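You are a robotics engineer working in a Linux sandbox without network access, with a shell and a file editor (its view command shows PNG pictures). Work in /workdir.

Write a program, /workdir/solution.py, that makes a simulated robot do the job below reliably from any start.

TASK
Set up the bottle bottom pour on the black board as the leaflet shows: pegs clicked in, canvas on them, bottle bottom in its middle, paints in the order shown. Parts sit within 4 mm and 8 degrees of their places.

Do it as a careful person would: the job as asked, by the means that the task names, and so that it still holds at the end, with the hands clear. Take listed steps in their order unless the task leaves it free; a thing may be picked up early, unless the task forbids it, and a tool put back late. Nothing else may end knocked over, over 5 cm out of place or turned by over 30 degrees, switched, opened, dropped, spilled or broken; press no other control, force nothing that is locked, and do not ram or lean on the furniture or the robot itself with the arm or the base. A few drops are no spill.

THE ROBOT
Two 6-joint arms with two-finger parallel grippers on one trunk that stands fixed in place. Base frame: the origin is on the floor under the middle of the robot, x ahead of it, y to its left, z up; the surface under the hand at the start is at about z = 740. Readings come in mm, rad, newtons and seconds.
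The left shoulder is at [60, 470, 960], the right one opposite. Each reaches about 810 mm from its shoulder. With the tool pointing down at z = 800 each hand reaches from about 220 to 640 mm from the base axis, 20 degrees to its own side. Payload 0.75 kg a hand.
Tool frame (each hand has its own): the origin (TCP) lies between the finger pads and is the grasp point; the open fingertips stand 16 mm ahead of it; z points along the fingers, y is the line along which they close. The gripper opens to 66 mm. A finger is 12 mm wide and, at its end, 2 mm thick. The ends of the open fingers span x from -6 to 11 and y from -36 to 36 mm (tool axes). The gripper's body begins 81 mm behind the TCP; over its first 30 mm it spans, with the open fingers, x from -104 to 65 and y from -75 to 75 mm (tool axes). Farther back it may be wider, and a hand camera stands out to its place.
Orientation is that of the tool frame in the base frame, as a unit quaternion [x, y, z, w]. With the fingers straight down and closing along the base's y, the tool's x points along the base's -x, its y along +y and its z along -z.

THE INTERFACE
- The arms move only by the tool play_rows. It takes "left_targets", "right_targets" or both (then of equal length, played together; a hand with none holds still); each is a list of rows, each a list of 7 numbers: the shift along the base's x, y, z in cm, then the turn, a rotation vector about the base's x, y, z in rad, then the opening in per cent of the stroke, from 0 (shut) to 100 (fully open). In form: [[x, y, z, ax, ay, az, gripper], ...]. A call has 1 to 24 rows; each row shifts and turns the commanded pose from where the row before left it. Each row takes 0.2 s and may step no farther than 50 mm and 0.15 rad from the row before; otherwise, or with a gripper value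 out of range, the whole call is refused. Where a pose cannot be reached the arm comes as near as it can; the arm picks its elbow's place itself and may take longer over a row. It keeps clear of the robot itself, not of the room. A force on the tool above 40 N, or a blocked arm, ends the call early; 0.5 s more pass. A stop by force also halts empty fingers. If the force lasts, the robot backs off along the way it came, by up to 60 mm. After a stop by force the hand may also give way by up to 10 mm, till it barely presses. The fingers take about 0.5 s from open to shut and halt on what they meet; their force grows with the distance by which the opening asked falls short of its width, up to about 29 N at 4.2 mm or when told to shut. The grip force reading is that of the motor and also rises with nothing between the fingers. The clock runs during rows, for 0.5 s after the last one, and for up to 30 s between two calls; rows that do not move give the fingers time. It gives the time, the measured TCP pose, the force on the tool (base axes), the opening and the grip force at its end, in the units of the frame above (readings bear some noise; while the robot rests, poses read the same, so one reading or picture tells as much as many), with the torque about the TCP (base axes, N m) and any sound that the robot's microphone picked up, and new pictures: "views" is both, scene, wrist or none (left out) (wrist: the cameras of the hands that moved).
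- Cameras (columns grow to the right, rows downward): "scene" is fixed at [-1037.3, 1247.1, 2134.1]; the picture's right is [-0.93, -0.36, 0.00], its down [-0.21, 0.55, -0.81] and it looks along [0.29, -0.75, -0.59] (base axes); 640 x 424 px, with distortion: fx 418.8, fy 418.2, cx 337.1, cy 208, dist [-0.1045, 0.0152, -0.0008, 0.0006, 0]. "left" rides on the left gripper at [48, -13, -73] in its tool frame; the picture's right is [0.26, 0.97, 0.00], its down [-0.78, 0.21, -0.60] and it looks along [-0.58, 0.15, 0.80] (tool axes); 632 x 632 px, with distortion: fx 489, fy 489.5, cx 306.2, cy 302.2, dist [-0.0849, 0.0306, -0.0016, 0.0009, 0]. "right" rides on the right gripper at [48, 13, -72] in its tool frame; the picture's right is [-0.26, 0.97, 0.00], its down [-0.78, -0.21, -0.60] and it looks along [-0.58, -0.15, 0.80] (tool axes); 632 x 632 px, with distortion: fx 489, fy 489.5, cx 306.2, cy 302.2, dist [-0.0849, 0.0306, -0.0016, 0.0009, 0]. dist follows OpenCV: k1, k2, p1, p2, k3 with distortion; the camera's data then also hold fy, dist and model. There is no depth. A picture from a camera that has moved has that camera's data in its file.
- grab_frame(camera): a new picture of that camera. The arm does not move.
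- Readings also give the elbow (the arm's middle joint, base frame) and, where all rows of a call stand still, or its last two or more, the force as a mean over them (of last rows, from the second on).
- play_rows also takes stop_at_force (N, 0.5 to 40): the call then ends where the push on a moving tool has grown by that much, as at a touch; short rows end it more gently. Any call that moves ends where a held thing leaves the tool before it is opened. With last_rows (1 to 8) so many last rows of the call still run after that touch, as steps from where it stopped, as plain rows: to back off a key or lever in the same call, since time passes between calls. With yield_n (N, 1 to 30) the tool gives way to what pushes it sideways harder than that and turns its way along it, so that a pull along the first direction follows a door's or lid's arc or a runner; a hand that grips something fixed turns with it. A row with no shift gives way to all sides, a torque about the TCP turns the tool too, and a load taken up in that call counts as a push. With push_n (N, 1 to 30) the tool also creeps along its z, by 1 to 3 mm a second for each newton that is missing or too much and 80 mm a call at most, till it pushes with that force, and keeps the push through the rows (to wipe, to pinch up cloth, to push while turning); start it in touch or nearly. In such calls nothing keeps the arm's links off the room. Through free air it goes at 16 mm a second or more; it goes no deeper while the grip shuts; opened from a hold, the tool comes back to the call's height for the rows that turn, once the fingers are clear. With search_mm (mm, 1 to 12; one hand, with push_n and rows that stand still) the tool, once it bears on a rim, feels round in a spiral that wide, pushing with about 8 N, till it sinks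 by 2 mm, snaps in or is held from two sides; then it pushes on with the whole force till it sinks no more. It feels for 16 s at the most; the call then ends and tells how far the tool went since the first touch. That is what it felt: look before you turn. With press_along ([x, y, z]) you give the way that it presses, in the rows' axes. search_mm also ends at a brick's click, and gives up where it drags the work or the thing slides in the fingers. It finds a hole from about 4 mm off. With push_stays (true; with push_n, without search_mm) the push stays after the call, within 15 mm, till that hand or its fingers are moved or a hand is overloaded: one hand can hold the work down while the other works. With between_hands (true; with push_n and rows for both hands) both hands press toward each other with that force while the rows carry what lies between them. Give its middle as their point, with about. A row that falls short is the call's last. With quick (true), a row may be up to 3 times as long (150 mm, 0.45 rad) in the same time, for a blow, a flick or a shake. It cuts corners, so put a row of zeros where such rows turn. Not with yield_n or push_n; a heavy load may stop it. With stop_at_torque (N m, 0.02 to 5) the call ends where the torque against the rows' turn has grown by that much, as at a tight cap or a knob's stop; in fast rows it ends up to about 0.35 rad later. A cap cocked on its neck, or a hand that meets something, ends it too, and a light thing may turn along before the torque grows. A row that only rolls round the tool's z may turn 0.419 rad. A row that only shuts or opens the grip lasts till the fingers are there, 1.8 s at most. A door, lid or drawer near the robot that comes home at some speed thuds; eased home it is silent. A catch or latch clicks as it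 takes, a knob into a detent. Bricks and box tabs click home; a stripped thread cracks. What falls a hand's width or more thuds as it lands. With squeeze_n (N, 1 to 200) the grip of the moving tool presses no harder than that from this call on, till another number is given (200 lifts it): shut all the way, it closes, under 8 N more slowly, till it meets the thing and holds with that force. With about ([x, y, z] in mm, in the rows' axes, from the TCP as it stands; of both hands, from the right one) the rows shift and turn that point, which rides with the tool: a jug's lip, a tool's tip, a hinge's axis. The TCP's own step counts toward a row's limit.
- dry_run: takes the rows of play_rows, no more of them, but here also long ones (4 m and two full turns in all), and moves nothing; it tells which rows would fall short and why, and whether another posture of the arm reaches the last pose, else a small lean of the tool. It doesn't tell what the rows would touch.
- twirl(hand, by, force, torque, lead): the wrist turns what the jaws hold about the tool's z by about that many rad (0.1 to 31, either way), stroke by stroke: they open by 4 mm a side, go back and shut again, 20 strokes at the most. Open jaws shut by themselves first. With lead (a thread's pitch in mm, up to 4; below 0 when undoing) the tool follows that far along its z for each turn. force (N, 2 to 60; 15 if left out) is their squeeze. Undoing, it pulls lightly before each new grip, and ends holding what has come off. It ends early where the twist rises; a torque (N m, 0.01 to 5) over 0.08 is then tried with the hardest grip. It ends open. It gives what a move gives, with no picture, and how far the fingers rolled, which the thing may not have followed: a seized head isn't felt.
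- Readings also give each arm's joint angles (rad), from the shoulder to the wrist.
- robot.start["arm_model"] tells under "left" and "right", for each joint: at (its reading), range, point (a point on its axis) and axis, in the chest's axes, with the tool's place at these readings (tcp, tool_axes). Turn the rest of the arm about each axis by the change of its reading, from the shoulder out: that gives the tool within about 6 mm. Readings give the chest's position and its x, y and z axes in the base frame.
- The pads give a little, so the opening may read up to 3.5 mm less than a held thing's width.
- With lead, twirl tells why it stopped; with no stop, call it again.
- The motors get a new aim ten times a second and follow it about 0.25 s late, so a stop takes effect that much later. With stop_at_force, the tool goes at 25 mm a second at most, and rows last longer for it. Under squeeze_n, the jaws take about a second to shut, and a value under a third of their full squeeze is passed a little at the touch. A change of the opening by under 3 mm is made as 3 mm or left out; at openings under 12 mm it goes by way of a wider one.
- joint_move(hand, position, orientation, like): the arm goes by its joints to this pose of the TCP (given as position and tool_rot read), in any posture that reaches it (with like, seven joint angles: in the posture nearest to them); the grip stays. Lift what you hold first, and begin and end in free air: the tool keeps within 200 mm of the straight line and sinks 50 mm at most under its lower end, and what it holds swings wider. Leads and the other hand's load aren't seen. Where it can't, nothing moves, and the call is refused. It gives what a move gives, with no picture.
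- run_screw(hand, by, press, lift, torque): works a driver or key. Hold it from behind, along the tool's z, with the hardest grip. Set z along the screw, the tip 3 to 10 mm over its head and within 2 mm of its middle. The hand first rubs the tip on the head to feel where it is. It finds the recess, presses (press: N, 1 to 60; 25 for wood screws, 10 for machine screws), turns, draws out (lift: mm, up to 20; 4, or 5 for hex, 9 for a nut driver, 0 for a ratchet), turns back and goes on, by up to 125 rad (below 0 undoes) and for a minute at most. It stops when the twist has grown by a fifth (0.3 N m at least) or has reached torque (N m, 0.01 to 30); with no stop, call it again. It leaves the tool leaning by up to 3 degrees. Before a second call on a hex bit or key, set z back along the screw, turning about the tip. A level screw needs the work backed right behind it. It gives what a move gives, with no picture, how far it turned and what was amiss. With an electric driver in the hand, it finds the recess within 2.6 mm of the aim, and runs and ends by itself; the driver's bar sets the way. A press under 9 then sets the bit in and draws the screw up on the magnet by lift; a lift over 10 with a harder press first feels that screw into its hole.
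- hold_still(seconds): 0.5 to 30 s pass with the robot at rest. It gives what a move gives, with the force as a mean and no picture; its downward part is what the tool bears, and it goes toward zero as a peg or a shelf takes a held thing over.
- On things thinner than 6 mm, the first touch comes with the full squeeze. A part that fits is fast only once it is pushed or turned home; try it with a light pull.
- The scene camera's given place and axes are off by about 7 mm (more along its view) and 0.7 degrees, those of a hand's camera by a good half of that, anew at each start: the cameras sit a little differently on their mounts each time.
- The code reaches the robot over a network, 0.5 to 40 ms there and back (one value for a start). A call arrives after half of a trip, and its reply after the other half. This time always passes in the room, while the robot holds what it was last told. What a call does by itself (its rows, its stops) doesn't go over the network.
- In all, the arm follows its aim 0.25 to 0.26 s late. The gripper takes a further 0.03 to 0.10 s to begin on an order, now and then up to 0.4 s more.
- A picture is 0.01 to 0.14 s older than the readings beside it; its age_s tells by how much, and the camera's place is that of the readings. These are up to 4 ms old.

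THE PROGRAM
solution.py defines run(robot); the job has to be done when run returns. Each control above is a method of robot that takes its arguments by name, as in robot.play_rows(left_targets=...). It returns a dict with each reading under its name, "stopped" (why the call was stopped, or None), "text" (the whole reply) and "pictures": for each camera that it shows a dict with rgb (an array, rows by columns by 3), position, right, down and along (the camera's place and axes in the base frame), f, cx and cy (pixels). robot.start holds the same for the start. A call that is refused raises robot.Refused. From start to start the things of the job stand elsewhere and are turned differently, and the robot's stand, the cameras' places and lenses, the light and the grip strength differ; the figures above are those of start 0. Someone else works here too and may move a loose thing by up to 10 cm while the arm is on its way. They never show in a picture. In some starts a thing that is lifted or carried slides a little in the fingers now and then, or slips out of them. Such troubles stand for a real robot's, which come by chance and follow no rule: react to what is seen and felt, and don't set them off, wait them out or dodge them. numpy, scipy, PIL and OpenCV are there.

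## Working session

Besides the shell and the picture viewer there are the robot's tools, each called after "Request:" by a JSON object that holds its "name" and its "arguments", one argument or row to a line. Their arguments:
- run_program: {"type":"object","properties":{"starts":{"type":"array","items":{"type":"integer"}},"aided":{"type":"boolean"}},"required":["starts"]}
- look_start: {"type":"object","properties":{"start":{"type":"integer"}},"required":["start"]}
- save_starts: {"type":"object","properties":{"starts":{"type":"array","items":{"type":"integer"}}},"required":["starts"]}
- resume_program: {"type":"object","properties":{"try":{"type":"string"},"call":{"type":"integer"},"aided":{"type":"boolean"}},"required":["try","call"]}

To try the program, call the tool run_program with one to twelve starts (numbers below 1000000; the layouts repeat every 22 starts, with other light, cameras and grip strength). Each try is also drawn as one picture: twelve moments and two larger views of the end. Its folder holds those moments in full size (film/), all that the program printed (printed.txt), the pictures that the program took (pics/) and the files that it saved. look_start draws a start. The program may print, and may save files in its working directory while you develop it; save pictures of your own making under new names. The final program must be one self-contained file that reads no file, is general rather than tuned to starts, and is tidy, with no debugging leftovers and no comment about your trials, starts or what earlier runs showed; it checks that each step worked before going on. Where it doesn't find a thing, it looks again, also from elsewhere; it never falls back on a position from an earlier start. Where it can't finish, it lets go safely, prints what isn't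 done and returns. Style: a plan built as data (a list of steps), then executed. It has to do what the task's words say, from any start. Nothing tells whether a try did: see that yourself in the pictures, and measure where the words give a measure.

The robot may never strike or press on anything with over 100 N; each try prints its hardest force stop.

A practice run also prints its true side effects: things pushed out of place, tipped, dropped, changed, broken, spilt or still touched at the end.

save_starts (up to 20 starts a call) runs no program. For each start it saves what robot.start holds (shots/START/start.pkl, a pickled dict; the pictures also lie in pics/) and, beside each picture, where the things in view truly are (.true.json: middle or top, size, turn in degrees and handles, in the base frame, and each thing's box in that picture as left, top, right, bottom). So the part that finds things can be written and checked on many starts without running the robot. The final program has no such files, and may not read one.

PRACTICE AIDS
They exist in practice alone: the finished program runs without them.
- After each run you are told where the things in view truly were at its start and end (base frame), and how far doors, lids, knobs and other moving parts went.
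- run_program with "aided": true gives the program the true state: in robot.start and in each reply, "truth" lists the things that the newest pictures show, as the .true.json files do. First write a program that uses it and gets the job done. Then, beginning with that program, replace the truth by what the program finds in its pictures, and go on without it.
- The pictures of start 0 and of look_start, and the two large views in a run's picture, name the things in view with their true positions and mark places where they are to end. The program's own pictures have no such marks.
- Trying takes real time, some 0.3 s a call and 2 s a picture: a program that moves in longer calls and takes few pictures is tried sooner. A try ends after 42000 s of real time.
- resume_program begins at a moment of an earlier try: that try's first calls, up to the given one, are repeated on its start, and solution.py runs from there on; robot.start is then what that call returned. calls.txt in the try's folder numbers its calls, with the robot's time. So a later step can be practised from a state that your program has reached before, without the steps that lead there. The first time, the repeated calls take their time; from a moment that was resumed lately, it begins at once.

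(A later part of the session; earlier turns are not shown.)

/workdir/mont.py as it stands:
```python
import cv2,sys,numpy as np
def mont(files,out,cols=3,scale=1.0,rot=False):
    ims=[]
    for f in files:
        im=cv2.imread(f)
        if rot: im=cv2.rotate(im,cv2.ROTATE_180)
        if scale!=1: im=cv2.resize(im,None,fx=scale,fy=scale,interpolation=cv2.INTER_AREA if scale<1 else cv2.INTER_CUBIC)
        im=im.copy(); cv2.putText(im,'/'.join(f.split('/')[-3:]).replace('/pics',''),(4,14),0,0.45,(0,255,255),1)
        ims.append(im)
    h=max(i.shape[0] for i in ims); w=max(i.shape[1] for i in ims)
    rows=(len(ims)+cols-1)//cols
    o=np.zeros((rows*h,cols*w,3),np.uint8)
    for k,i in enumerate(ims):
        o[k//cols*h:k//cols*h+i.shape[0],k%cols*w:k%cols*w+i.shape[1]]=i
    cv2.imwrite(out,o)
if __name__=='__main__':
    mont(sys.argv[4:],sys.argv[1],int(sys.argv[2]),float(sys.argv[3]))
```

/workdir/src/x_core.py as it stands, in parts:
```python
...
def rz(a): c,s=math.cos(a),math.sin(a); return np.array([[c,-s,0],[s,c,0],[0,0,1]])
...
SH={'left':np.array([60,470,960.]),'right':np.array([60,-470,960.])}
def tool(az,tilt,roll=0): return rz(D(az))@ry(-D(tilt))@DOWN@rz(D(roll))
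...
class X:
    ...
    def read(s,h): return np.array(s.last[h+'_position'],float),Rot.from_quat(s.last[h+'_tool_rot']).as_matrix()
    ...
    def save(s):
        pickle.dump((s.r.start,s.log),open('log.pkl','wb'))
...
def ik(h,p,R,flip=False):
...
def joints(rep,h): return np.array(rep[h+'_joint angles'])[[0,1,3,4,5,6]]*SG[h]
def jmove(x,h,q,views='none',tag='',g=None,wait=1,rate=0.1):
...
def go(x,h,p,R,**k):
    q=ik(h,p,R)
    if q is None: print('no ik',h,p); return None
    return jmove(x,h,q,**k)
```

Request:
{"name": "run_program", "arguments": {
  "starts": [0]
}}

```text
start 0: the program ran to its end; ended at 156 s after 155 calls; force stops 0; side effects: none; picture: runs/005_start0/film.png
truly, at the start (base frame, mm): black pouring board middle [436.0, -47.0, 750.0], turned -91.0 degrees; small blank canvas middle [495.0, 250.0, 787.0], turned -91.0 degrees; small bottle bottom middle [338.0, -253.0, 762.0], turned -73.0 degrees; navy paint pot middle [395.0, -517.0, 760.0], turned 4.0 degrees; white paint pot middle [486.0, -294.0, 775.0], turned -133.0 degrees; turquoise paint pot middle [583.0, -441.0, 775.0], turned 34.0 degrees; green paint pot middle [348.0, -350.0, 775.0], turned -91.0 degrees; yellow paint pot middle [499.0, -393.0, 775.0], turned 24.0 degrees; red peg middle [384.0, 318.0, 758.0], turned -78.0 degrees; red peg middle [522.0, 125.0, 749.0], turned -108.0 degrees; paint pot board middle [448.0, -350.0, 744.0], turned -90.0 degrees; canvas board middle [445.0, 252.0, 759.0], turned -91.0 degrees; pouring leaflet middle [786.0, -30.0, 873.0], turned -93.0 degrees
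truly, at the end (base frame, mm): black pouring board middle [436.0, -47.0, 750.0], turned -91.0 degrees; small blank canvas middle [495.0, 250.0, 787.0], turned -91.0 degrees; small bottle bottom middle [338.0, -253.0, 762.0], turned -73.0 degrees; navy paint pot middle [395.0, -517.0, 760.0], turned 4.0 degrees; white paint pot middle [486.0, -294.0, 775.0], turned -133.0 degrees; turquoise paint pot middle [583.0, -441.0, 775.0], turned 34.0 degrees; green paint pot middle [348.0, -350.0, 775.0], turned -91.0 degrees; yellow paint pot middle [499.0, -393.0, 775.0], turned 24.0 degrees; red peg middle [307.0, 348.0, 758.0], turned -31.0 degrees; red peg middle [256.0, 207.0, 749.0], turned 95.0 degrees; red peg middle [384.0, 318.0, 758.0], turned -78.0 degrees; red peg middle [522.0, 125.0, 749.0], turned -108.0 degrees; canvas board middle [445.0, 252.0, 759.0], turned -91.0 degrees; paint pot board middle [448.0, -350.0, 744.0], turned -90.0 degrees
joint 0 10:4 20:14 30:27 40:37 50:46 60:55 50:51 40:41 30:32 20:20 10:11 0:1 -10:-10 -20:-20 -30:-27 -40:-40 -50:-47 -60:-59 -50:-54 -40:-45 -30:-34 -20:-26 -10:-15 0:-5
joint 1 10:3 20:14 30:24 40:30 50:40 60:51 50:51 40:51 30:51 20:51 10:49 0:37 -10:28 -20:17 -30:5 -40:-4 -50:-11 -60:-21 -50:-21 -40:-21 -30:-21 -20:-21 -10:-14 0:-4
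joint 2 10:10 20:22 30:29 40:39 50:53 60:58 50:58 40:57 30:46 20:34 10:27 0:22 -10:10 -20:1 -30:-6 -40:-18 -50:-27 -60:-45 -50:-41 -40:-34 -30:-31 -20:-17 -10:-8 0:3
joint 3 10:6 20:25 30:34 40:45 50:59 60:62 50:55 40:46 30:41 20:27 10:22 0:10 -10:-4 -20:-9 -30:-23 -40:-30 -50:-36 -60:-53 -50:-44 -40:-41 -30:-29 -20:-16 -10:-9 0:3
joint 4 10:-3 20:10 30:17 40:36 50:43 60:50 50:46 40:39 30:36 20:20 10:4 0:-4 -10:-8 -20:-15 -30:-29 -40:-46 -50:-50 -60:-60 -50:-62 -40:-53 -30:-46 -20:-29 -10:-25 0:-18
joint 5 10:-6 20:10 30:20 40:24 50:38 60:38 50:38 40:34 30:27 20:18 10:10 -0:-6 -10:-13 -20:-17 -30:-34 -40:-39 -50:-60 -60:-65 -50:-62 -40:-55 -30:-43 -20:-43 -10:-27 -0:-8
```

```bash
cd /workdir; ls runs/005_start0/pics; python3 - <<'E'
import glob
from mont import mont
mont(sorted(glob.glob('runs/005_start0/pics/*_right.png'))[1:],'v/a.png',2,1.3,True)
E
```

```text
000_left.json
000_left.png
000_right.json
000_right.png
000_scene.json
000_scene.png
174_right.json
174_right.png
176_right.json
176_right.png
178_right.json
178_right.png
180_right.json
180_right.png
```

View /workdir/v/a.png

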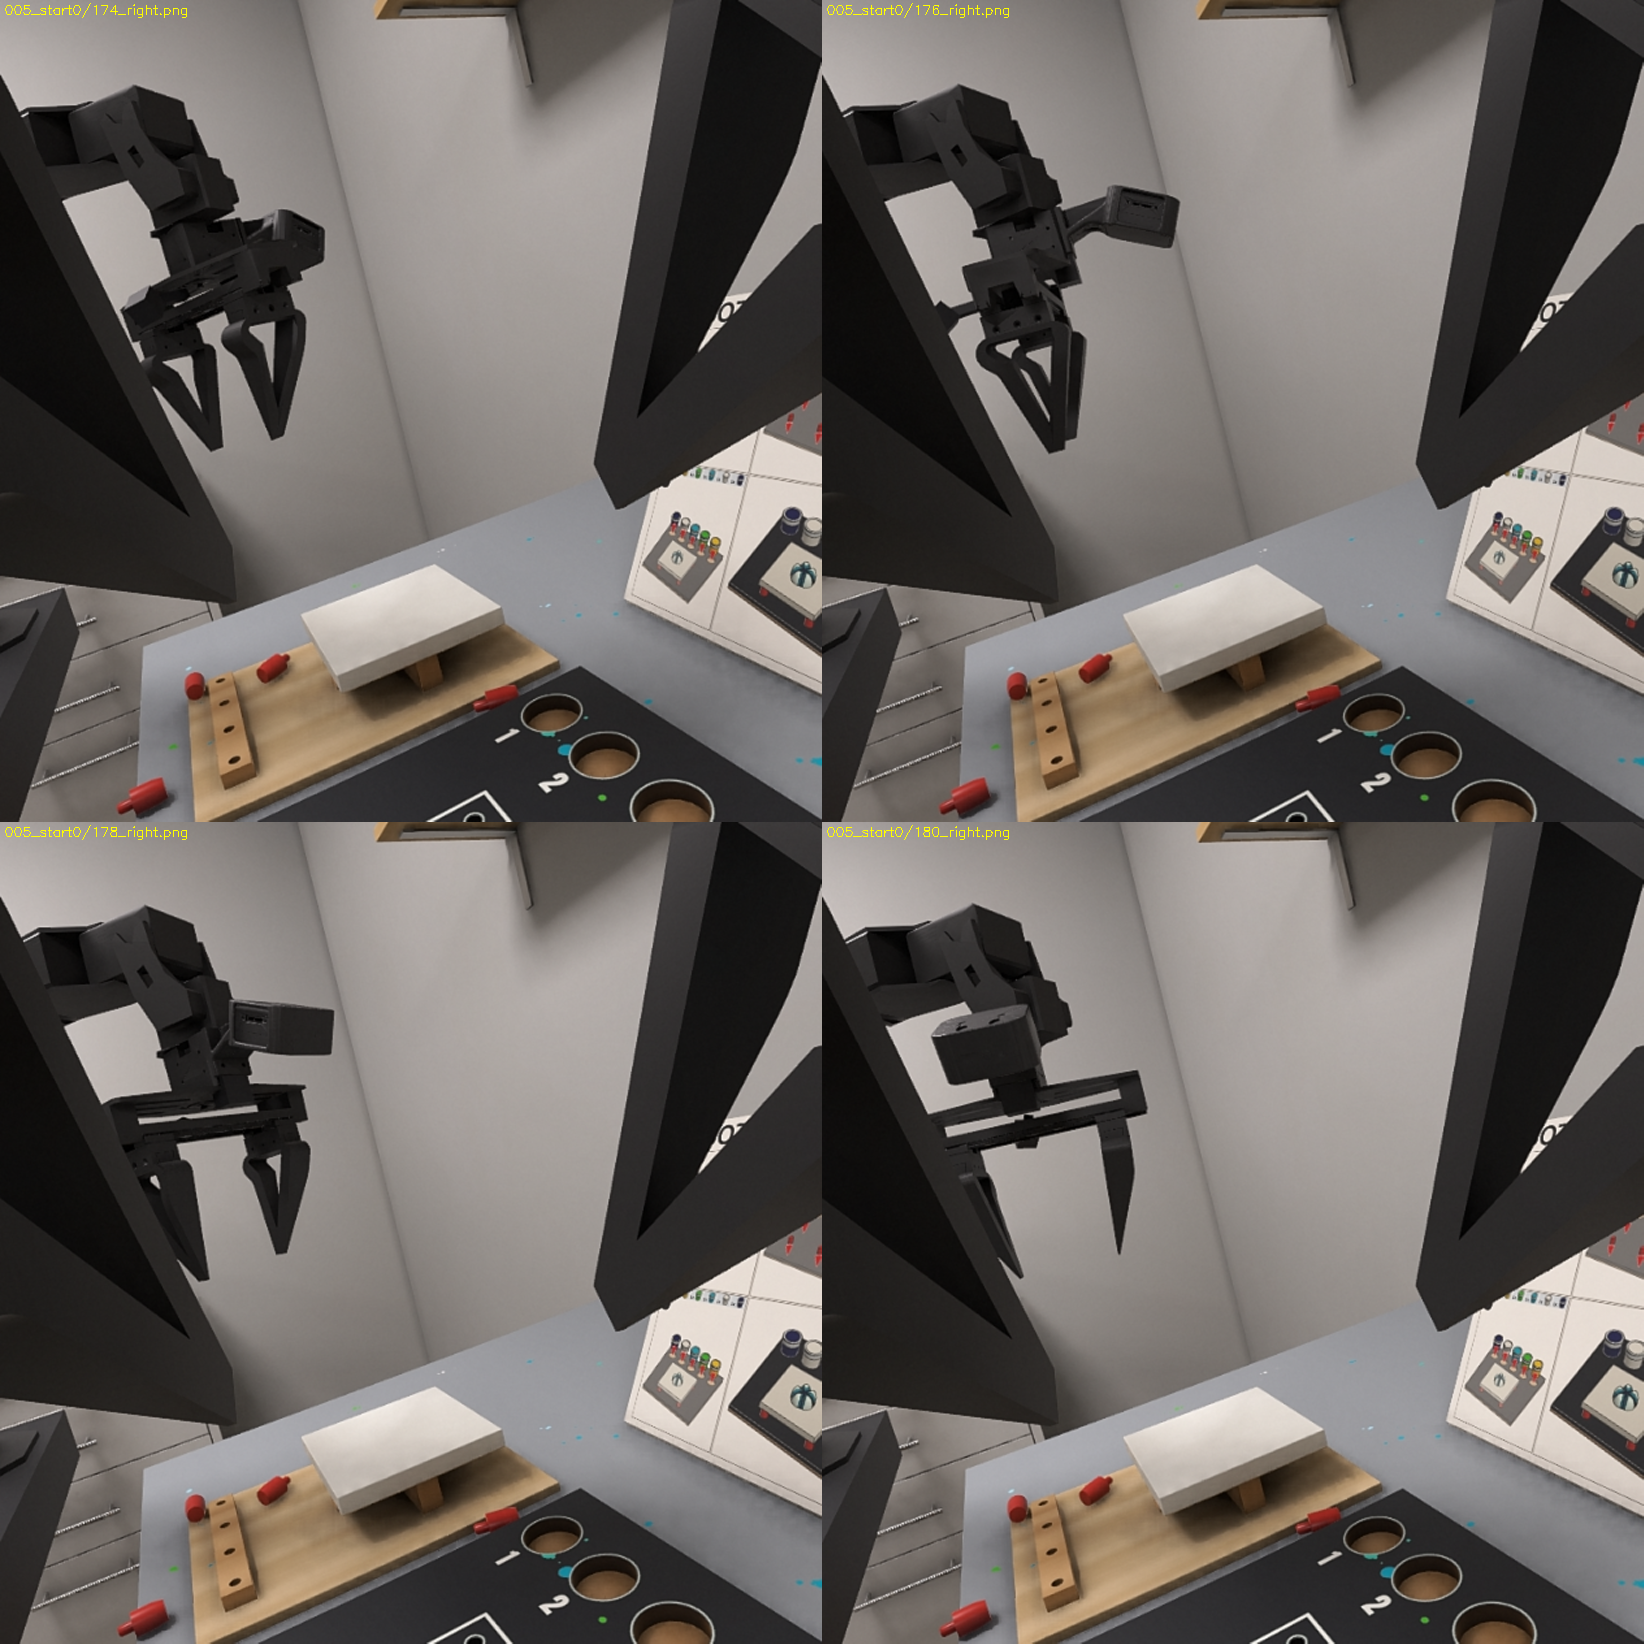

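```bash
cd /workdir; cat > src/e3.py <<'E'
def run(robot):
    x=X(robot); rng=np.random.default_rng(1)
    B=[t for t in robot.start['truth'] if 'black' in t['name']][0]; c=np.array(B['centre'][:2]+[761.])
    park={'left':([330,400,1050],tool(0,10)),'right':([330,-400,1050],tool(0,10))}
    for h in SH: go(x,h,*park[h])
    for h in SH:
        s=1 if h=='left' else -1
        cam=np.array([48,-13*s,-73.]); ax=np.array([-.58,.15*s,.8]); n=0; qs=[]
        while len(qs)<26:
            az0=math.degrees(math.atan2(c[1]-SH[h][1],c[0]-60))
            R=tool(az0+rng.uniform(-50,50),rng.uniform(-15,55),rng.uniform(-180,180))
            a=R@ax
            if a[2]>-0.62: continue
            tgt=c+[rng.uniform(-90,60),rng.uniform(-70,70),0]
            p=tgt-a*rng.uniform(170,400)-R@cam
            if p[2]<860 or p[0]>c[0]+120 or s*p[1]<-200: continue
            q=ik(h,p,R)
            if q is None or abs(q[3])>1.3 or q[4]<0.25 or q[4]>2.1 or q[2]<0.4: continue
            qs.append(q)
        qs.sort(key=lambda q:q[5])
        for q in qs:
            q0=ik(h,*x.cmd[h]); jmove(x,h,q,views='wrist',tag='cal',wait=2)
        go(x,h,*park[h])
    x.save()
E
cat src/x_core.py src/e3.py > solution.py
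```

```text
(no output)
```

Request:
{"name": "run_program", "arguments": {
  "starts": [0,12,16],
  "aided": true
}}

```text
start 0: the program ran to its end; ended at 160 s after 60 calls; force stops 0; side effects: none; picture: runs/006_start0/film.png
truly, at the start (base frame, mm): black pouring board middle [436.0, -47.0, 750.0], turned -91.0 degrees; small blank canvas middle [495.0, 250.0, 787.0], turned -91.0 degrees; small bottle bottom middle [338.0, -253.0, 762.0], turned -73.0 degrees; navy paint pot middle [395.0, -517.0, 760.0], turned 4.0 degrees; white paint pot middle [486.0, -294.0, 775.0], turned -133.0 degrees; turquoise paint pot middle [583.0, -441.0, 775.0], turned 34.0 degrees; green paint pot middle [348.0, -350.0, 775.0], turned -91.0 degrees; yellow paint pot middle [499.0, -393.0, 775.0], turned 24.0 degrees; red peg middle [384.0, 318.0, 758.0], turned -78.0 degrees; red peg middle [522.0, 125.0, 749.0], turned -108.0 degrees; paint pot board middle [448.0, -350.0, 744.0], turned -90.0 degrees; canvas board middle [445.0, 252.0, 759.0], turned -91.0 degrees; pouring leaflet middle [786.0, -30.0, 873.0], turned -93.0 degrees
truly, at the end (base frame, mm): black pouring board middle [436.0, -47.0, 750.0], turned -91.0 degrees; small blank canvas middle [495.0, 250.0, 787.0], turned -91.0 degrees; small bottle bottom middle [338.0, -253.0, 762.0], turned -73.0 degrees; navy paint pot middle [395.0, -517.0, 760.0], turned 4.0 degrees; white paint pot middle [486.0, -294.0, 775.0], turned -133.0 degrees; turquoise paint pot middle [583.0, -441.0, 775.0], turned 34.0 degrees; green paint pot middle [348.0, -350.0, 775.0], turned -91.0 degrees; yellow paint pot middle [499.0, -393.0, 775.0], turned 24.0 degrees; red peg middle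 [384.0, 318.0, 758.0], turned -78.0 degrees; paint pot board middle [448.0, -350.0, 744.0], turned -90.0 degrees; canvas board middle [445.0, 252.0, 759.0], turned -91.0 degrees
STOP time: 68.4
left_position: [525.9, 32.1, 966.2]
left_tool_rot: [0.979, -0.061, 0.063, 0.187]
left_force: [-7.4, 5.3, 0.4]
left_wrist_torque: [-0.12, -0.29, 0.06]
left_finger_gap: 66.1
left_grip_force: 0.0
left_joint angles: [0.684, 1.026, 0.0, 0.255, 0.229, 1.532, -2.555]
left_elbow: [283.1, 287.8, 1

start 12: the program ran to its end; ended at 153 s after 60 calls; force stops 0; side effects: none; picture: runs/006_start12/film.png
truly, at the start (base frame, mm): black pouring board middle [448.0, 0.0, 750.0], turned -90.0 degrees; small blank canvas middle [498.0, 300.0, 787.0], turned -90.0 degrees; small bottle bottom middle [305.0, -274.0, 762.0], turned -6.0 degrees; navy paint pot middle [533.0, -298.0, 775.0], turned 84.0 degrees; white paint pot middle [431.0, -198.0, 775.0], turned 85.0 degrees; turquoise paint pot middle [303.0, -386.0, 775.0], turned -118.0 degrees; green paint pot middle [509.0, -220.0, 775.0], turned 116.0 degrees; yellow paint pot middle [645.0, -198.0, 760.0], turned -62.0 degrees; red peg middle [266.0, 428.0, 750.0], turned 150.0 degrees; red peg middle [279.0, 348.0, 750.0], turned -155.0 degrees; red peg middle [310.0, 162.0, 749.0], turned 81.0 degrees; red peg middle [356.0, 450.0, 749.0], turned 111.0 degrees; paint pot board middle [448.0, -300.0, 744.0], turned -90.0 degrees; canvas board middle [448.0, 300.0, 759.0], turned -90.0 degrees
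truly, at the end (base frame, mm): black pouring board middle [448.0, 0.0, 750.0], turned -90.0 degrees; small blank canvas middle [498.0, 300.0, 787.0], turned -90.0 degrees; navy paint pot middle [533.0, -298.0, 775.0], turned 84.0 degrees; white paint pot middle [431.0, -198.0, 775.0], turned 85.0 degrees; turquoise paint pot middle [303.0, -386.0, 775.0], turned -118.0 degrees; green paint pot middle [509.0, -220.0, 775.0], turned 116.0 degrees; red peg middle [266.0, 428.0, 750.0], turned 150.0 degrees; red peg middle [279.0, 348.0, 750.0], turned -155.0 degrees; red peg middle [310.0, 162.0, 749.0], turned 81.0 degrees; red peg middle [356.0, 450.0, 749.0], turned 111.0 degrees; paint pot board middle [448.0, -300.0, 744.0], turned -90.0 degrees; canvas board middle [448.0, 300.0, 759.0], turned -90.0 degrees

start 16: the program ran to its end; ended at 159 s after 60 calls; force stops 0; side effects: none; picture: runs/006_start16/film.png
truly, at the start (base frame, mm): black pouring board middle [456.0, -99.0, 750.0], turned 83.0 degrees; small blank canvas middle [486.0, 249.0, 787.0], turned -90.0 degrees; small bottle bottom middle [347.0, -369.0, 762.0], turned 179.0 degrees; navy paint pot middle [450.0, -311.0, 775.0], turned -31.0 degrees; white paint pot middle [437.0, -440.0, 775.0], turned -63.0 degrees; turquoise paint pot middle [595.0, -512.0, 775.0], turned 85.0 degrees; green paint pot middle [570.0, -326.0, 775.0], turned 175.0 degrees; yellow paint pot middle [386.0, -565.0, 760.0], turned 177.0 degrees; red peg middle [370.0, 256.0, 759.0], turned 54.0 degrees; red peg middle [380.0, 206.0, 758.0], turned 102.0 degrees; red peg middle [332.0, 148.0, 758.0], turned 51.0 degrees; red peg middle [482.0, 147.0, 759.0], turned 17.0 degrees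; paint pot board middle [454.0, -402.0, 744.0], turned -94.0 degrees; canvas board middle [436.0, 249.0, 759.0], turned -90.0 degrees
truly, at the end (base frame, mm): black pouring board middle [456.0, -99.0, 750.0], turned 83.0 degrees; small blank canvas middle [486.0, 249.0, 787.0], turned -90.0 degrees; small bottle bottom middle [347.0, -369.0, 762.0], turned 179.0 degrees; navy paint pot middle [450.0, -311.0, 775.0], turned -31.0 degrees; white paint pot middle [437.0, -440.0, 775.0], turned -63.0 degrees; turquoise paint pot middle [595.0, -512.0, 775.0], turned 85.0 degrees; green paint pot middle [570.0, -326.0, 775.0], turned 175.0 degrees; yellow paint pot middle [386.0, -565.0, 760.0], turned 177.0 degrees; paint pot board middle [454.0, -402.0, 744.0], turned -94.0 degrees; canvas board middle [436.0, 249.0, 759.0], turned -90.0 degrees
```

```bash
cd /workdir; ls runs; python3 - <<'E'
import glob
from mont import mont
mont(sorted(glob.glob('runs/006_start0/pics/*t.png'))[2:],'v/a.png',9,0.33,False)
E
```

```text
002_start1
004_start0
005_start0
006_start0
006_start12
006_start16
```

View /workdir/v/a.png

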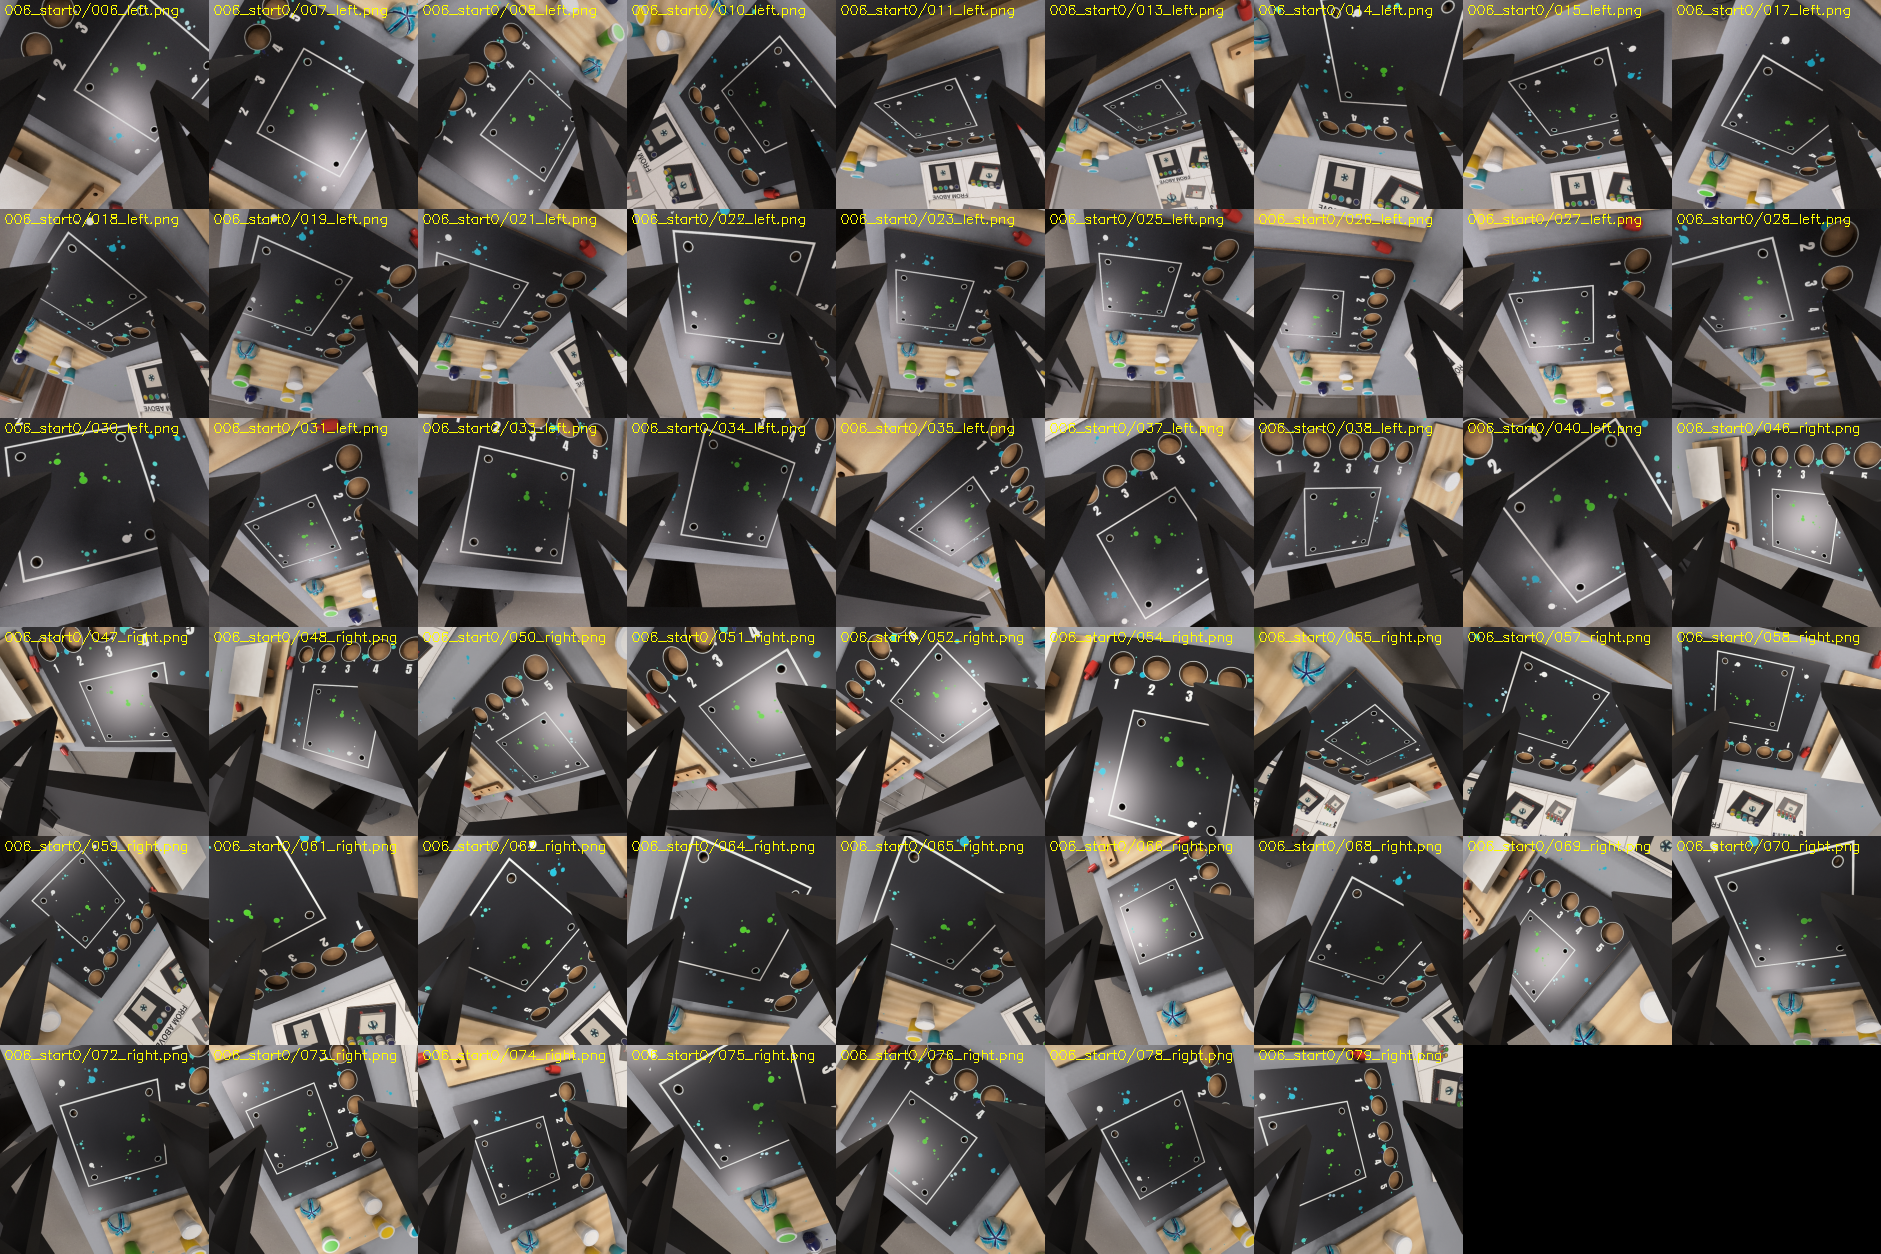

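```bash
cd /workdir; cat > dev.py <<'E'
import pickle,glob,sys
exec(open('/workdir/src/x_core.py').read())
from mont import mont
def load(run):
    return pickle.load(open(f'/workdir/runs/{run}/log.pkl','rb'))
def Kof(p): return np.array([[p['f'],0,p['cx']],[0,p['fy'],p['cy']],[0,0,1]]),np.array(p['dist'],float)
def Rof(p):
    R=np.array([p['right'],p['down'],p['along']]).T; u,_,v=np.linalg.svd(R); return u@v
def proj(p,P,R=None,t=None):
    R=Rof(p) if R is None else R; t=np.array(p['position']) if t is None else t
    c=(np.asarray(P,float).reshape(-1,3)-t)@R; x=c[:,0]/c[:,2]; y=c[:,1]/c[:,2]; k1,k2,p1,p2,_=p['dist']
    r=x*x+y*y; f=1+k1*r+k2*r*r
    uv=np.stack([p['f']*(x*f+2*p1*x*y+p2*(r+2*x*x))+p['cx'],p['fy']*(y*f+p1*(r+2*y*y)+2*p2*x*y)+p['cy']],1)
    uv[c[:,2]<1]=-1e4
    return uv
E
python3 - <<'E'
from dev import *
st,log=load('006_start0')
pics=[(h,r['pictures'][h]) for t,r,c in log if t=='cal' for h in r['pictures']]
print(len(pics))
ims=[]
for i in (3,18,20,35,43,47):
    h,p=pics[i]
    g=np.mgrid[-200:200:0.7,-200:200:0.7]; v=-g[0]; u=g[1]
    A=rz(D(-91)); P=np.stack([u,v,0*u],-1).reshape(-1,3)@A.T+[436,-47,761]
    uv=proj(p,P).reshape(*u.shape,2).astype(np.float32)
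    ims.append(cv2.remap(p['rgb'][...,::-1],uv[...,0],uv[...,1],cv2.INTER_LINEAR))
cv2.imwrite('v/a.png',np.vstack([np.hstack(ims[:3]),np.hstack(ims[3:])]))
E
```

```text
52
```

View /workdir/v/a.png

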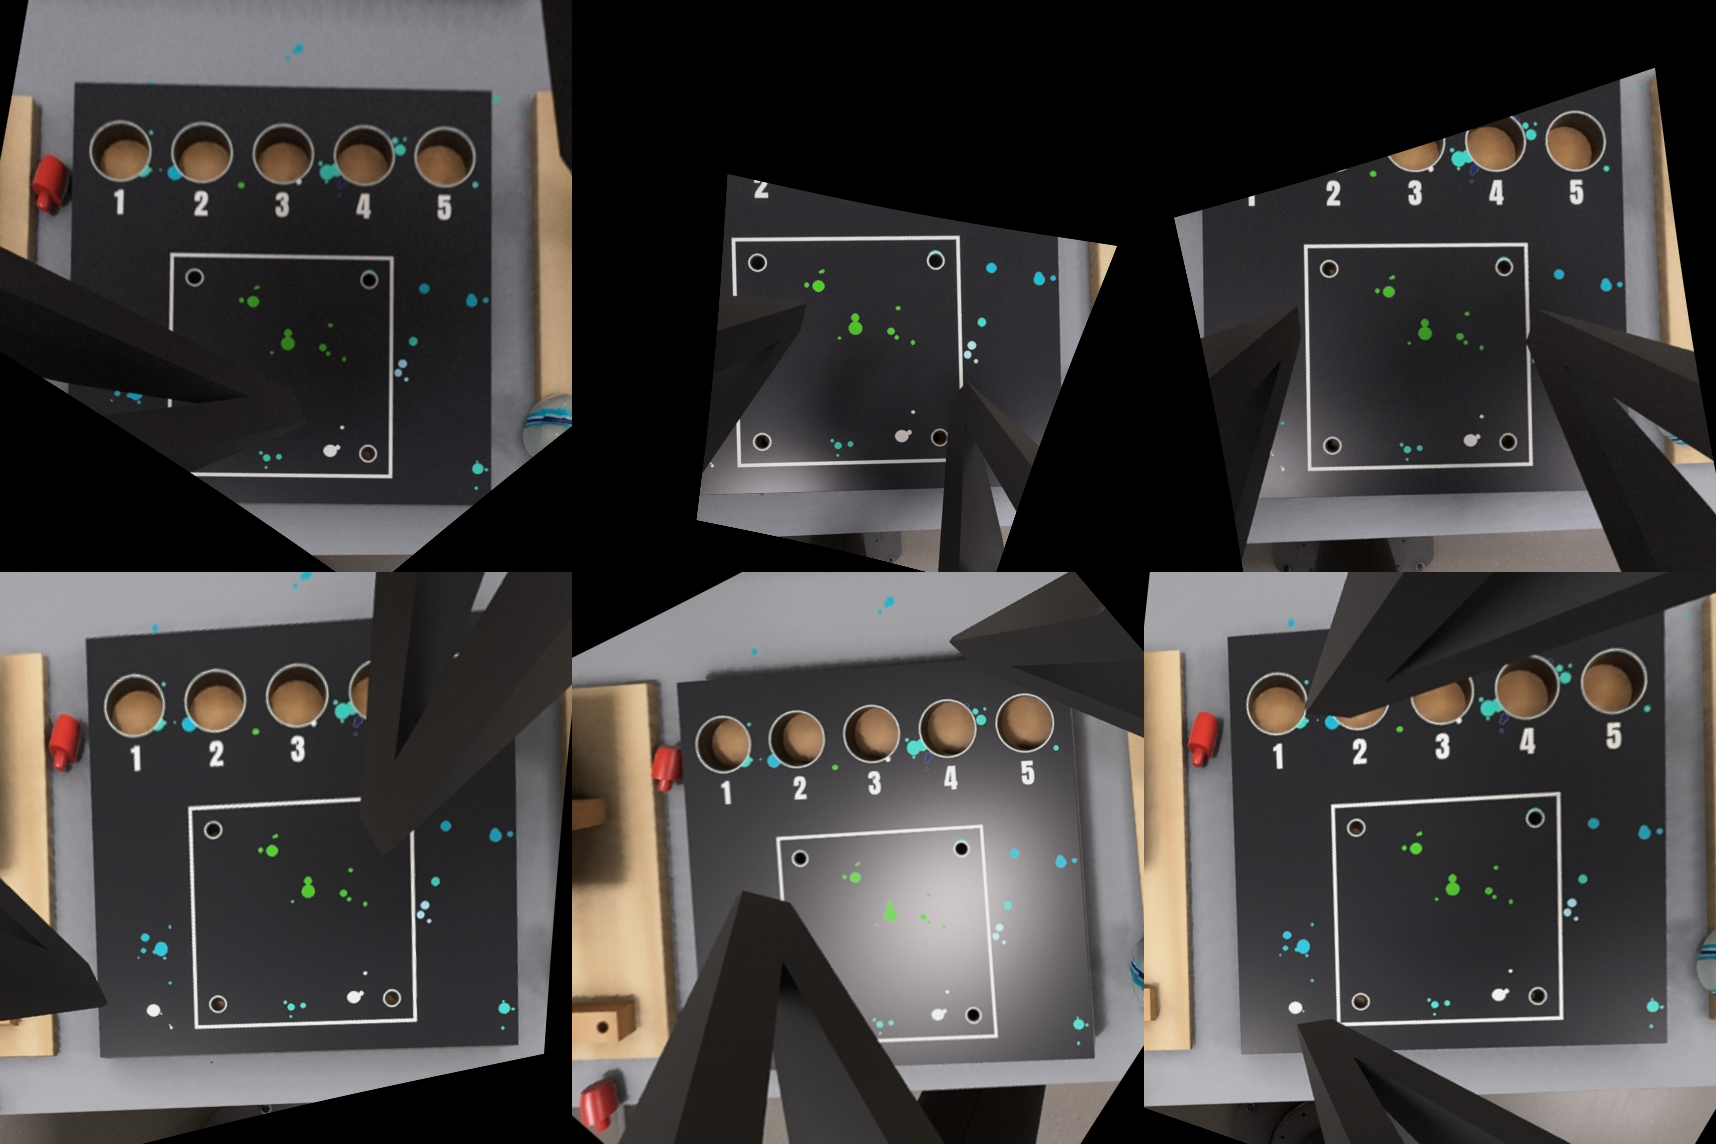

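```bash
cd /workdir; cat > bfit.py <<'E'
from dev import *
from scipy.optimize import least_squares
G=dict(sq=78.5,sv=-50.,hole=62.,hr=5.75,pitch=58.,kv=102.,kr=21.5)
def marks(G=G,edge=False):
    P=[];N=[];W=[];K=[]
    s=np.linspace(-G['sq']+5,G['sq']-5,30)
    for n in ((1,0),(-1,0),(0,1),(0,-1)):
        n=np.array(n,float); t=np.array([-n[1],n[0]])
        for a in s: P.append(n*G['sq']+a*t+[0,G['sv']]); N.append(n); W.append(2.5); K.append(0)
    for cx in (-1,1):
        for cy in (-1,1):
            for a in np.arange(12)*np.pi/6:
                n=np.array([np.cos(a),np.sin(a)]); P.append(n*G['hr']+[cx*G['hole'],cy*G['hole']+G['sv']]); N.append(n); W.append(1.5); K.append(1)
    for k in range(-2,3):
        for a in np.arange(24)*np.pi/12:
            n=np.array([np.cos(a),np.sin(a)]); P.append(n*G['kr']+[k*G['pitch'],G['kv']]); N.append(n); W.append(1.5); K.append(2)
    if edge:
        for n in ((1,0),(-1,0),(0,1),(0,-1)):
            n=np.array(n,float); t=np.array([-n[1],n[0]])
            for a in np.linspace(-140,140,30): P.append(n*150+a*t); N.append(n); W.append(0); K.append(3)
    z=np.zeros((len(P),1))
    return np.hstack([P,z]),np.hstack([N,z]),np.array(W),np.array(K)
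def samp(im,uv):
    uv=uv.astype(np.float32); return cv2.remap(im,uv[...,0],uv[...,1],cv2.INTER_LINEAR,borderMode=cv2.BORDER_CONSTANT,borderValue=np.nan)
def coarse(p,gray,R,t):
    g=np.mgrid[-230:230:1.5,-230:230:1.5]; Q=np.stack([g[1],g[0],0*g[0]],-1)
    im=samp(gray,proj(p,Q,R,t).reshape(*Q.shape[:2],2)); ok=np.isfinite(im); im=np.where(ok,im,255).astype(np.float32)
    top=cv2.morphologyEx(im,cv2.MORPH_TOPHAT,np.ones((5,5))); top=np.clip(top-6,0,30)*cv2.erode(ok.astype(np.uint8),np.ones((7,7)))
    top=cv2.GaussianBlur(top,(0,0),1.2); top-=cv2.GaussianBlur(top,(0,0),6)
    P=marks()[0]; best=(-1,)
    for sc in (0.92,0.96,1,1.04,1.08):
        for a in np.radians(np.arange(-10,10.1,2)):
            T=np.zeros((220,220),np.float32); q=np.round((P@rz(a).T)[:,:2]*sc/1.5+110).astype(int); T[q[:,1],q[:,0]]=1
            m=cv2.matchTemplate(top,T,cv2.TM_CCORR); _,v,_,l=cv2.minMaxLoc(m)
            if v>best[0]: best=(v,a,sc,(np.array(l)+110)*1.5-230)
    v,a,sc,o=best
    return rz(a).T@R, rz(a).T@(t-[*o,0])/sc, v
def ridges(p,gray,R,t,span,M):
    P,N,W,K=M; d=np.arange(-span-4,span+4.01,0.25)
    uv=proj(p,P[:,None]+d[None,:,None]*N[:,None],R,t).reshape(len(P),len(d),2); I=samp(gray,uv)
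    px=np.linalg.norm(uv[:,len(d)//2+2]-uv[:,len(d)//2-2],axis=1)
    out=[]
    for i in range(len(P)):
        if not np.isfinite(I[i]).all(): continue
        if K[i]==3:
            gr=np.gradient(I[i])[16:-16]; j=gr.argmax()
            if gr[j]*4/px[i]>8 and 1<j<len(gr)-2:
                w=np.clip(gr-gr[j]/2,0,None); out.append((i,(w*d[16:-16]).sum()/w.sum()))
            continue
        k=int(np.clip(round((W[i]/2+2/px[i])*4),5,15)); s=I[i,16:-16]-np.maximum(I[i,16-k:-16-k],I[i,16+k:len(d)-16+k]); j=s.argmax()
        if s[j]<12: continue
        j+=16; seg=I[i,j-k:j+k+1]; w=np.clip(seg-(seg.max()+max(seg[0],seg[-1]))/2,0,None)
        out.append((i,d[j]+(w*np.arange(-k,k+1)).sum()/max(w.sum(),1e-6)*0.25))
    idx=np.array([o[0] for o in out],int); off=np.array([o[1] for o in out])
    return idx,proj(p,P[idx]+off[:,None]*N[idx],R,t)
def resid(p,M,idx,uv,R,t):
    P,N=M[0][idx],M[1][idx]; a=proj(p,P,R,t); b=proj(p,P+0.1*np.cross(N,[0,0,1]),R,t)-a; b/=np.linalg.norm(b,axis=1)[:,None]
    return (uv-a)[:,0]*b[:,1]-(uv-a)[:,1]*b[:,0]
def fit(p,c,yaw,edge=False):
    gray=p['rgb'].min(2).astype(np.float32); A=rz(yaw); R=A.T@Rof(p); t=A.T@(p['position']-c)
    R,t,v=coarse(p,gray,R,t); M=marks()
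    for span in (7,5,3,1.5,1.5):
        idx,uv=ridges(p,gray,R,t,span,M)
        s=least_squares(lambda x:resid(p,M,idx,uv,Rot.from_rotvec(x[:3]/300).as_matrix()@R,t+x[3:]),np.zeros(6),loss='cauchy',f_scale=span/3)
        R=Rot.from_rotvec(s.x[:3]/300).as_matrix()@R; t=t+s.x[3:]
    if edge: M=marks(edge=True); idx,uv=ridges(p,gray,R,t,2.5,M)
    r=resid(p,M,idx,uv,R,t)
    return dict(R=R,t=t,idx=idx,uv=uv,n=(abs(r)<1).sum(),rms=np.median(abs(r)),v=v,cov=np.sqrt(np.diag(np.linalg.inv(s.jac.T@s.jac))))
if __name__=='__main__':
    res={}
    for run in sys.argv[1:]:
        st,log=load(run); B=[t for t in st['truth'] if 'black' in t['name']][0]; c=np.array(B['centre'][:2]+[761.]); yaw=D(B['yaw']); A=rz(yaw); out=[]
        for tag,r,cmd in log:
            if tag!='cal' or not r.get('pictures'): continue
            for h,p in r['pictures'].items():
                f=fit(p,c,yaw,True); f.update(h=h,p={k:v for k,v in p.items() if k!='rgb'},q=joints(r,h),qc=ik(h,*cmd[h]),c=c,yaw=yaw,pos=np.array(r[h+'_position']),rot=Rot.from_quat(r[h+'_tool_rot']).as_matrix()); out.append(f)
        print(run,[(f['n'],round(f['rms'],2)) for f in out].__repr__().replace('np.int64','').replace('np.float64','').replace('(','').replace(')',''))
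        pickle.dump(out,open(f'runs/{run}/fits.pkl','wb'))
E
time python3 bfit.py 006_start0 006_start12 006_start16
python3 - <<'E'
from bfit import *
F=[f for r in ('006_start0','006_start12','006_start16') for f in pickle.load(open(f'runs/{r}/fits.pkl','rb')) if f['n']>200][::2]
keys=list(G)
def res(x):
    M=marks(dict(zip(keys,x[:7])),True)
    return np.concatenate([resid(f['p'],M,f['idx'],f['uv'],Rot.from_rotvec(y[:3]/300).as_matrix()@f['R'],f['t']+y[3:]) for f,y in zip(F,x[7:].reshape(-1,6))])
from scipy.sparse import lil_matrix
n=[len(f['idx']) for f in F]; S=lil_matrix((sum(n),7+6*len(F)),dtype=int); S[:,:7]=1; o=0
for k,m in enumerate(n): S[o:o+m,7+6*k:13+6*k]=1; o+=m
s=least_squares(res,np.r_[list(G.values()),np.zeros(6*len(F))],jac_sparsity=S,loss='cauchy',f_scale=0.4,max_nfev=30)
print(len(F),dict(zip(keys,s.x[:7].round(2))),np.median(abs(s.fun)))
E
```

```text
Traceback (most recent call last):
  File "/workdir/bfit.py", line 76, in <module>
    f=fit(p,c,yaw,True); f.update(h=h,p={k:v for k,v in p.items() if k!='rgb'},q=joints(r,h),qc=ik(h,*cmd[h]),c=c,yaw=yaw,pos=np.array(r[h+'_position']),rot=Rot.from_quat(r[h+'_tool_rot']).as_matrix()); out.append(f)
  File "/workdir/bfit.py", line 61, in fit
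    R,t,v=coarse(p,gray,R,t); M=marks()
          ~~~~~~^^^^^^^^^^^^
  File "/workdir/bfit.py", line 33, in coarse
    T=np.zeros((220,220),np.float32); q=np.round((P@rz(a).T)[:,:2]*sc/1.5+110).astype(int); T[q[:,1],q[:,0]]=1
                                                                                            ~^^^^^^^^^^^^^^^
IndexError: index 220 is out of bounds for axis 1 with size 220

real	0m0.651s
user	0m0.664s
sys	0m0.072s
Traceback (most recent call last):
  File "<stdin>", line 2, in <module>
FileNotFoundError: [Errno 2] No such file or directory: 'runs/006_start0/fits.pkl'
```

```bash
cd /workdir; sed -i 's/np.zeros((220,220)/np.zeros((230,230)/; s/1.5+110)/1.5+115)/; s/(np.array(l)+110)/(np.array(l)+115)/' bfit.py
time python3 bfit.py 006_start0 006_start12 006_start16
cat > ba.py <<'E'
from bfit import *
F=[f for r in ('006_start0','006_start12','006_start16') for f in pickle.load(open(f'runs/{r}/fits.pkl','rb')) if f['n']>200][::2]
keys=list(G)
def res(x):
    M=marks(dict(zip(keys,x[:7])),True)
    return np.concatenate([resid(f['p'],M,f['idx'],f['uv'],Rot.from_rotvec(y[:3]/300).as_matrix()@f['R'],f['t']+y[3:]) for f,y in zip(F,x[7:].reshape(-1,6))])
from scipy.sparse import lil_matrix
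n=[len(f['idx']) for f in F]; S=lil_matrix((sum(n),7+6*len(F)),dtype=int); S[:,:7]=1; o=0
for k,m in enumerate(n): S[o:o+m,7+6*k:13+6*k]=1; o+=m
s=least_squares(res,np.r_[list(G.values()),np.zeros(6*len(F))],jac_sparsity=S,loss='cauchy',f_scale=0.4,max_nfev=30)
print(len(F),dict(zip(keys,s.x[:7].round(2))),np.median(abs(s.fun)))
E
python3 ba.py
```

```text
006_start0 [153, 0.27, 188, 0.23, 239, 0.32, 304, 0.34, 324, 0.2, 330, 0.19, 208, 0.28, 295, 0.3, 219, 0.3, 252, 0.34, 267, 0.33, 255, 0.28, 170, 0.19, 275, 0.27, 285, 0.28, 253, 0.3, 243, 0.29, 173, 0.27, 128, 0.2, 245, 0.3, 212, 0.31, 181, 0.33, 244, 0.24, 218, 0.29, 284, 0.27, 130, 0.24, 277, 0.25, 205, 0.26, 254, 0.28, 271, 0.22, 184, 0.27, 240, 0.23, 182, 0.35, 310, 0.2, 245, 0.22, 280, 0.27, 314, 0.33, 138, 0.34, 224, 0.36, 176, 0.31, 191, 0.33, 259, 0.22, 219, 0.29, 254, 0.29, 148, 0.13, 186, 0.28, 284, 0.34, 316, 0.3, 112, 0.12, 226, 0.33, 234, 0.36, 302, 0.37]
006_start12 [145, 0.23, 178, 0.23, 243, 0.35, 146, 0.41, 301, 0.37, 316, 0.24, 328, 0.2, 336, 0.2, 219, 0.31, 220, 0.33, 266, 0.33, 255, 0.36, 250, 0.32, 154, 0.19, 266, 0.3, 260, 0.29, 244, 0.36, 211, 0.27, 159, 0.29, 121, 0.18, 187, 0.32, 211, 0.27, 172, 0.33, 222, 0.3, 265, 0.27, 130, 0.17, 261, 0.23, 185, 0.28, 225, 0.31, 279, 0.29, 263, 0.27, 180, 0.29, 156, 0.35, 191, 0.24, 276, 0.28, 212, 0.18, 323, 0.22, 248, 0.2, 304, 0.29, 244, 0.31, 177, 0.33, 223, 0.32, 230, 0.24, 269, 0.27, 221, 0.26, 212, 0.3, 270, 0.36, 288, 0.31, 304, 0.35, 240, 0.33, 211, 0.35, 333, 0.26]
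006_start16 [313, 0.21, 250, 0.32, 199, 0.17, 255, 0.34, 259, 0.24, 332, 0.24, 314, 0.21, 318, 0.2, 222, 0.33, 295, 0.25, 218, 0.33, 223, 0.34, 260, 0.25, 226, 0.21, 281, 0.25, 214, 0.28, 255, 0.24, 231, 0.19, 232, 0.3, 298, 0.21, 178, 0.35, 117, 0.4, 250, 0.25, 182, 0.32, 229, 0.33, 156, 0.42, 223, 0.28, 303, 0.27, 139, 0.29, 287, 0.3, 192, 0.31, 243, 0.28, 184, 0.36, 247, 0.35, 321, 0.23, 198, 0.38, 298, 0.22, 312, 0.2, 143, 0.12, 224, 0.31, 163, 0.41, 166, 0.29, 285, 0.26, 207, 0.39, 277, 0.18, 250, 0.25, 305, 0.26, 326, 0.21, 322, 0.3, 271, 0.32, 262, 0.25, 259, 0.27]
58 {'sq': np.float64(78.35), 'sv': np.float64(-50.17), 'hole': np.float64(62.24), 'hr': np.float64(5.72), 'pitch': np.float64(58.11), 'kv': np.float64(102.31), 'kr': np.float64(21.17)} 0.1270577442589036
real	0m27.798s
user	0m27.573s
sys	0m0.412s
```

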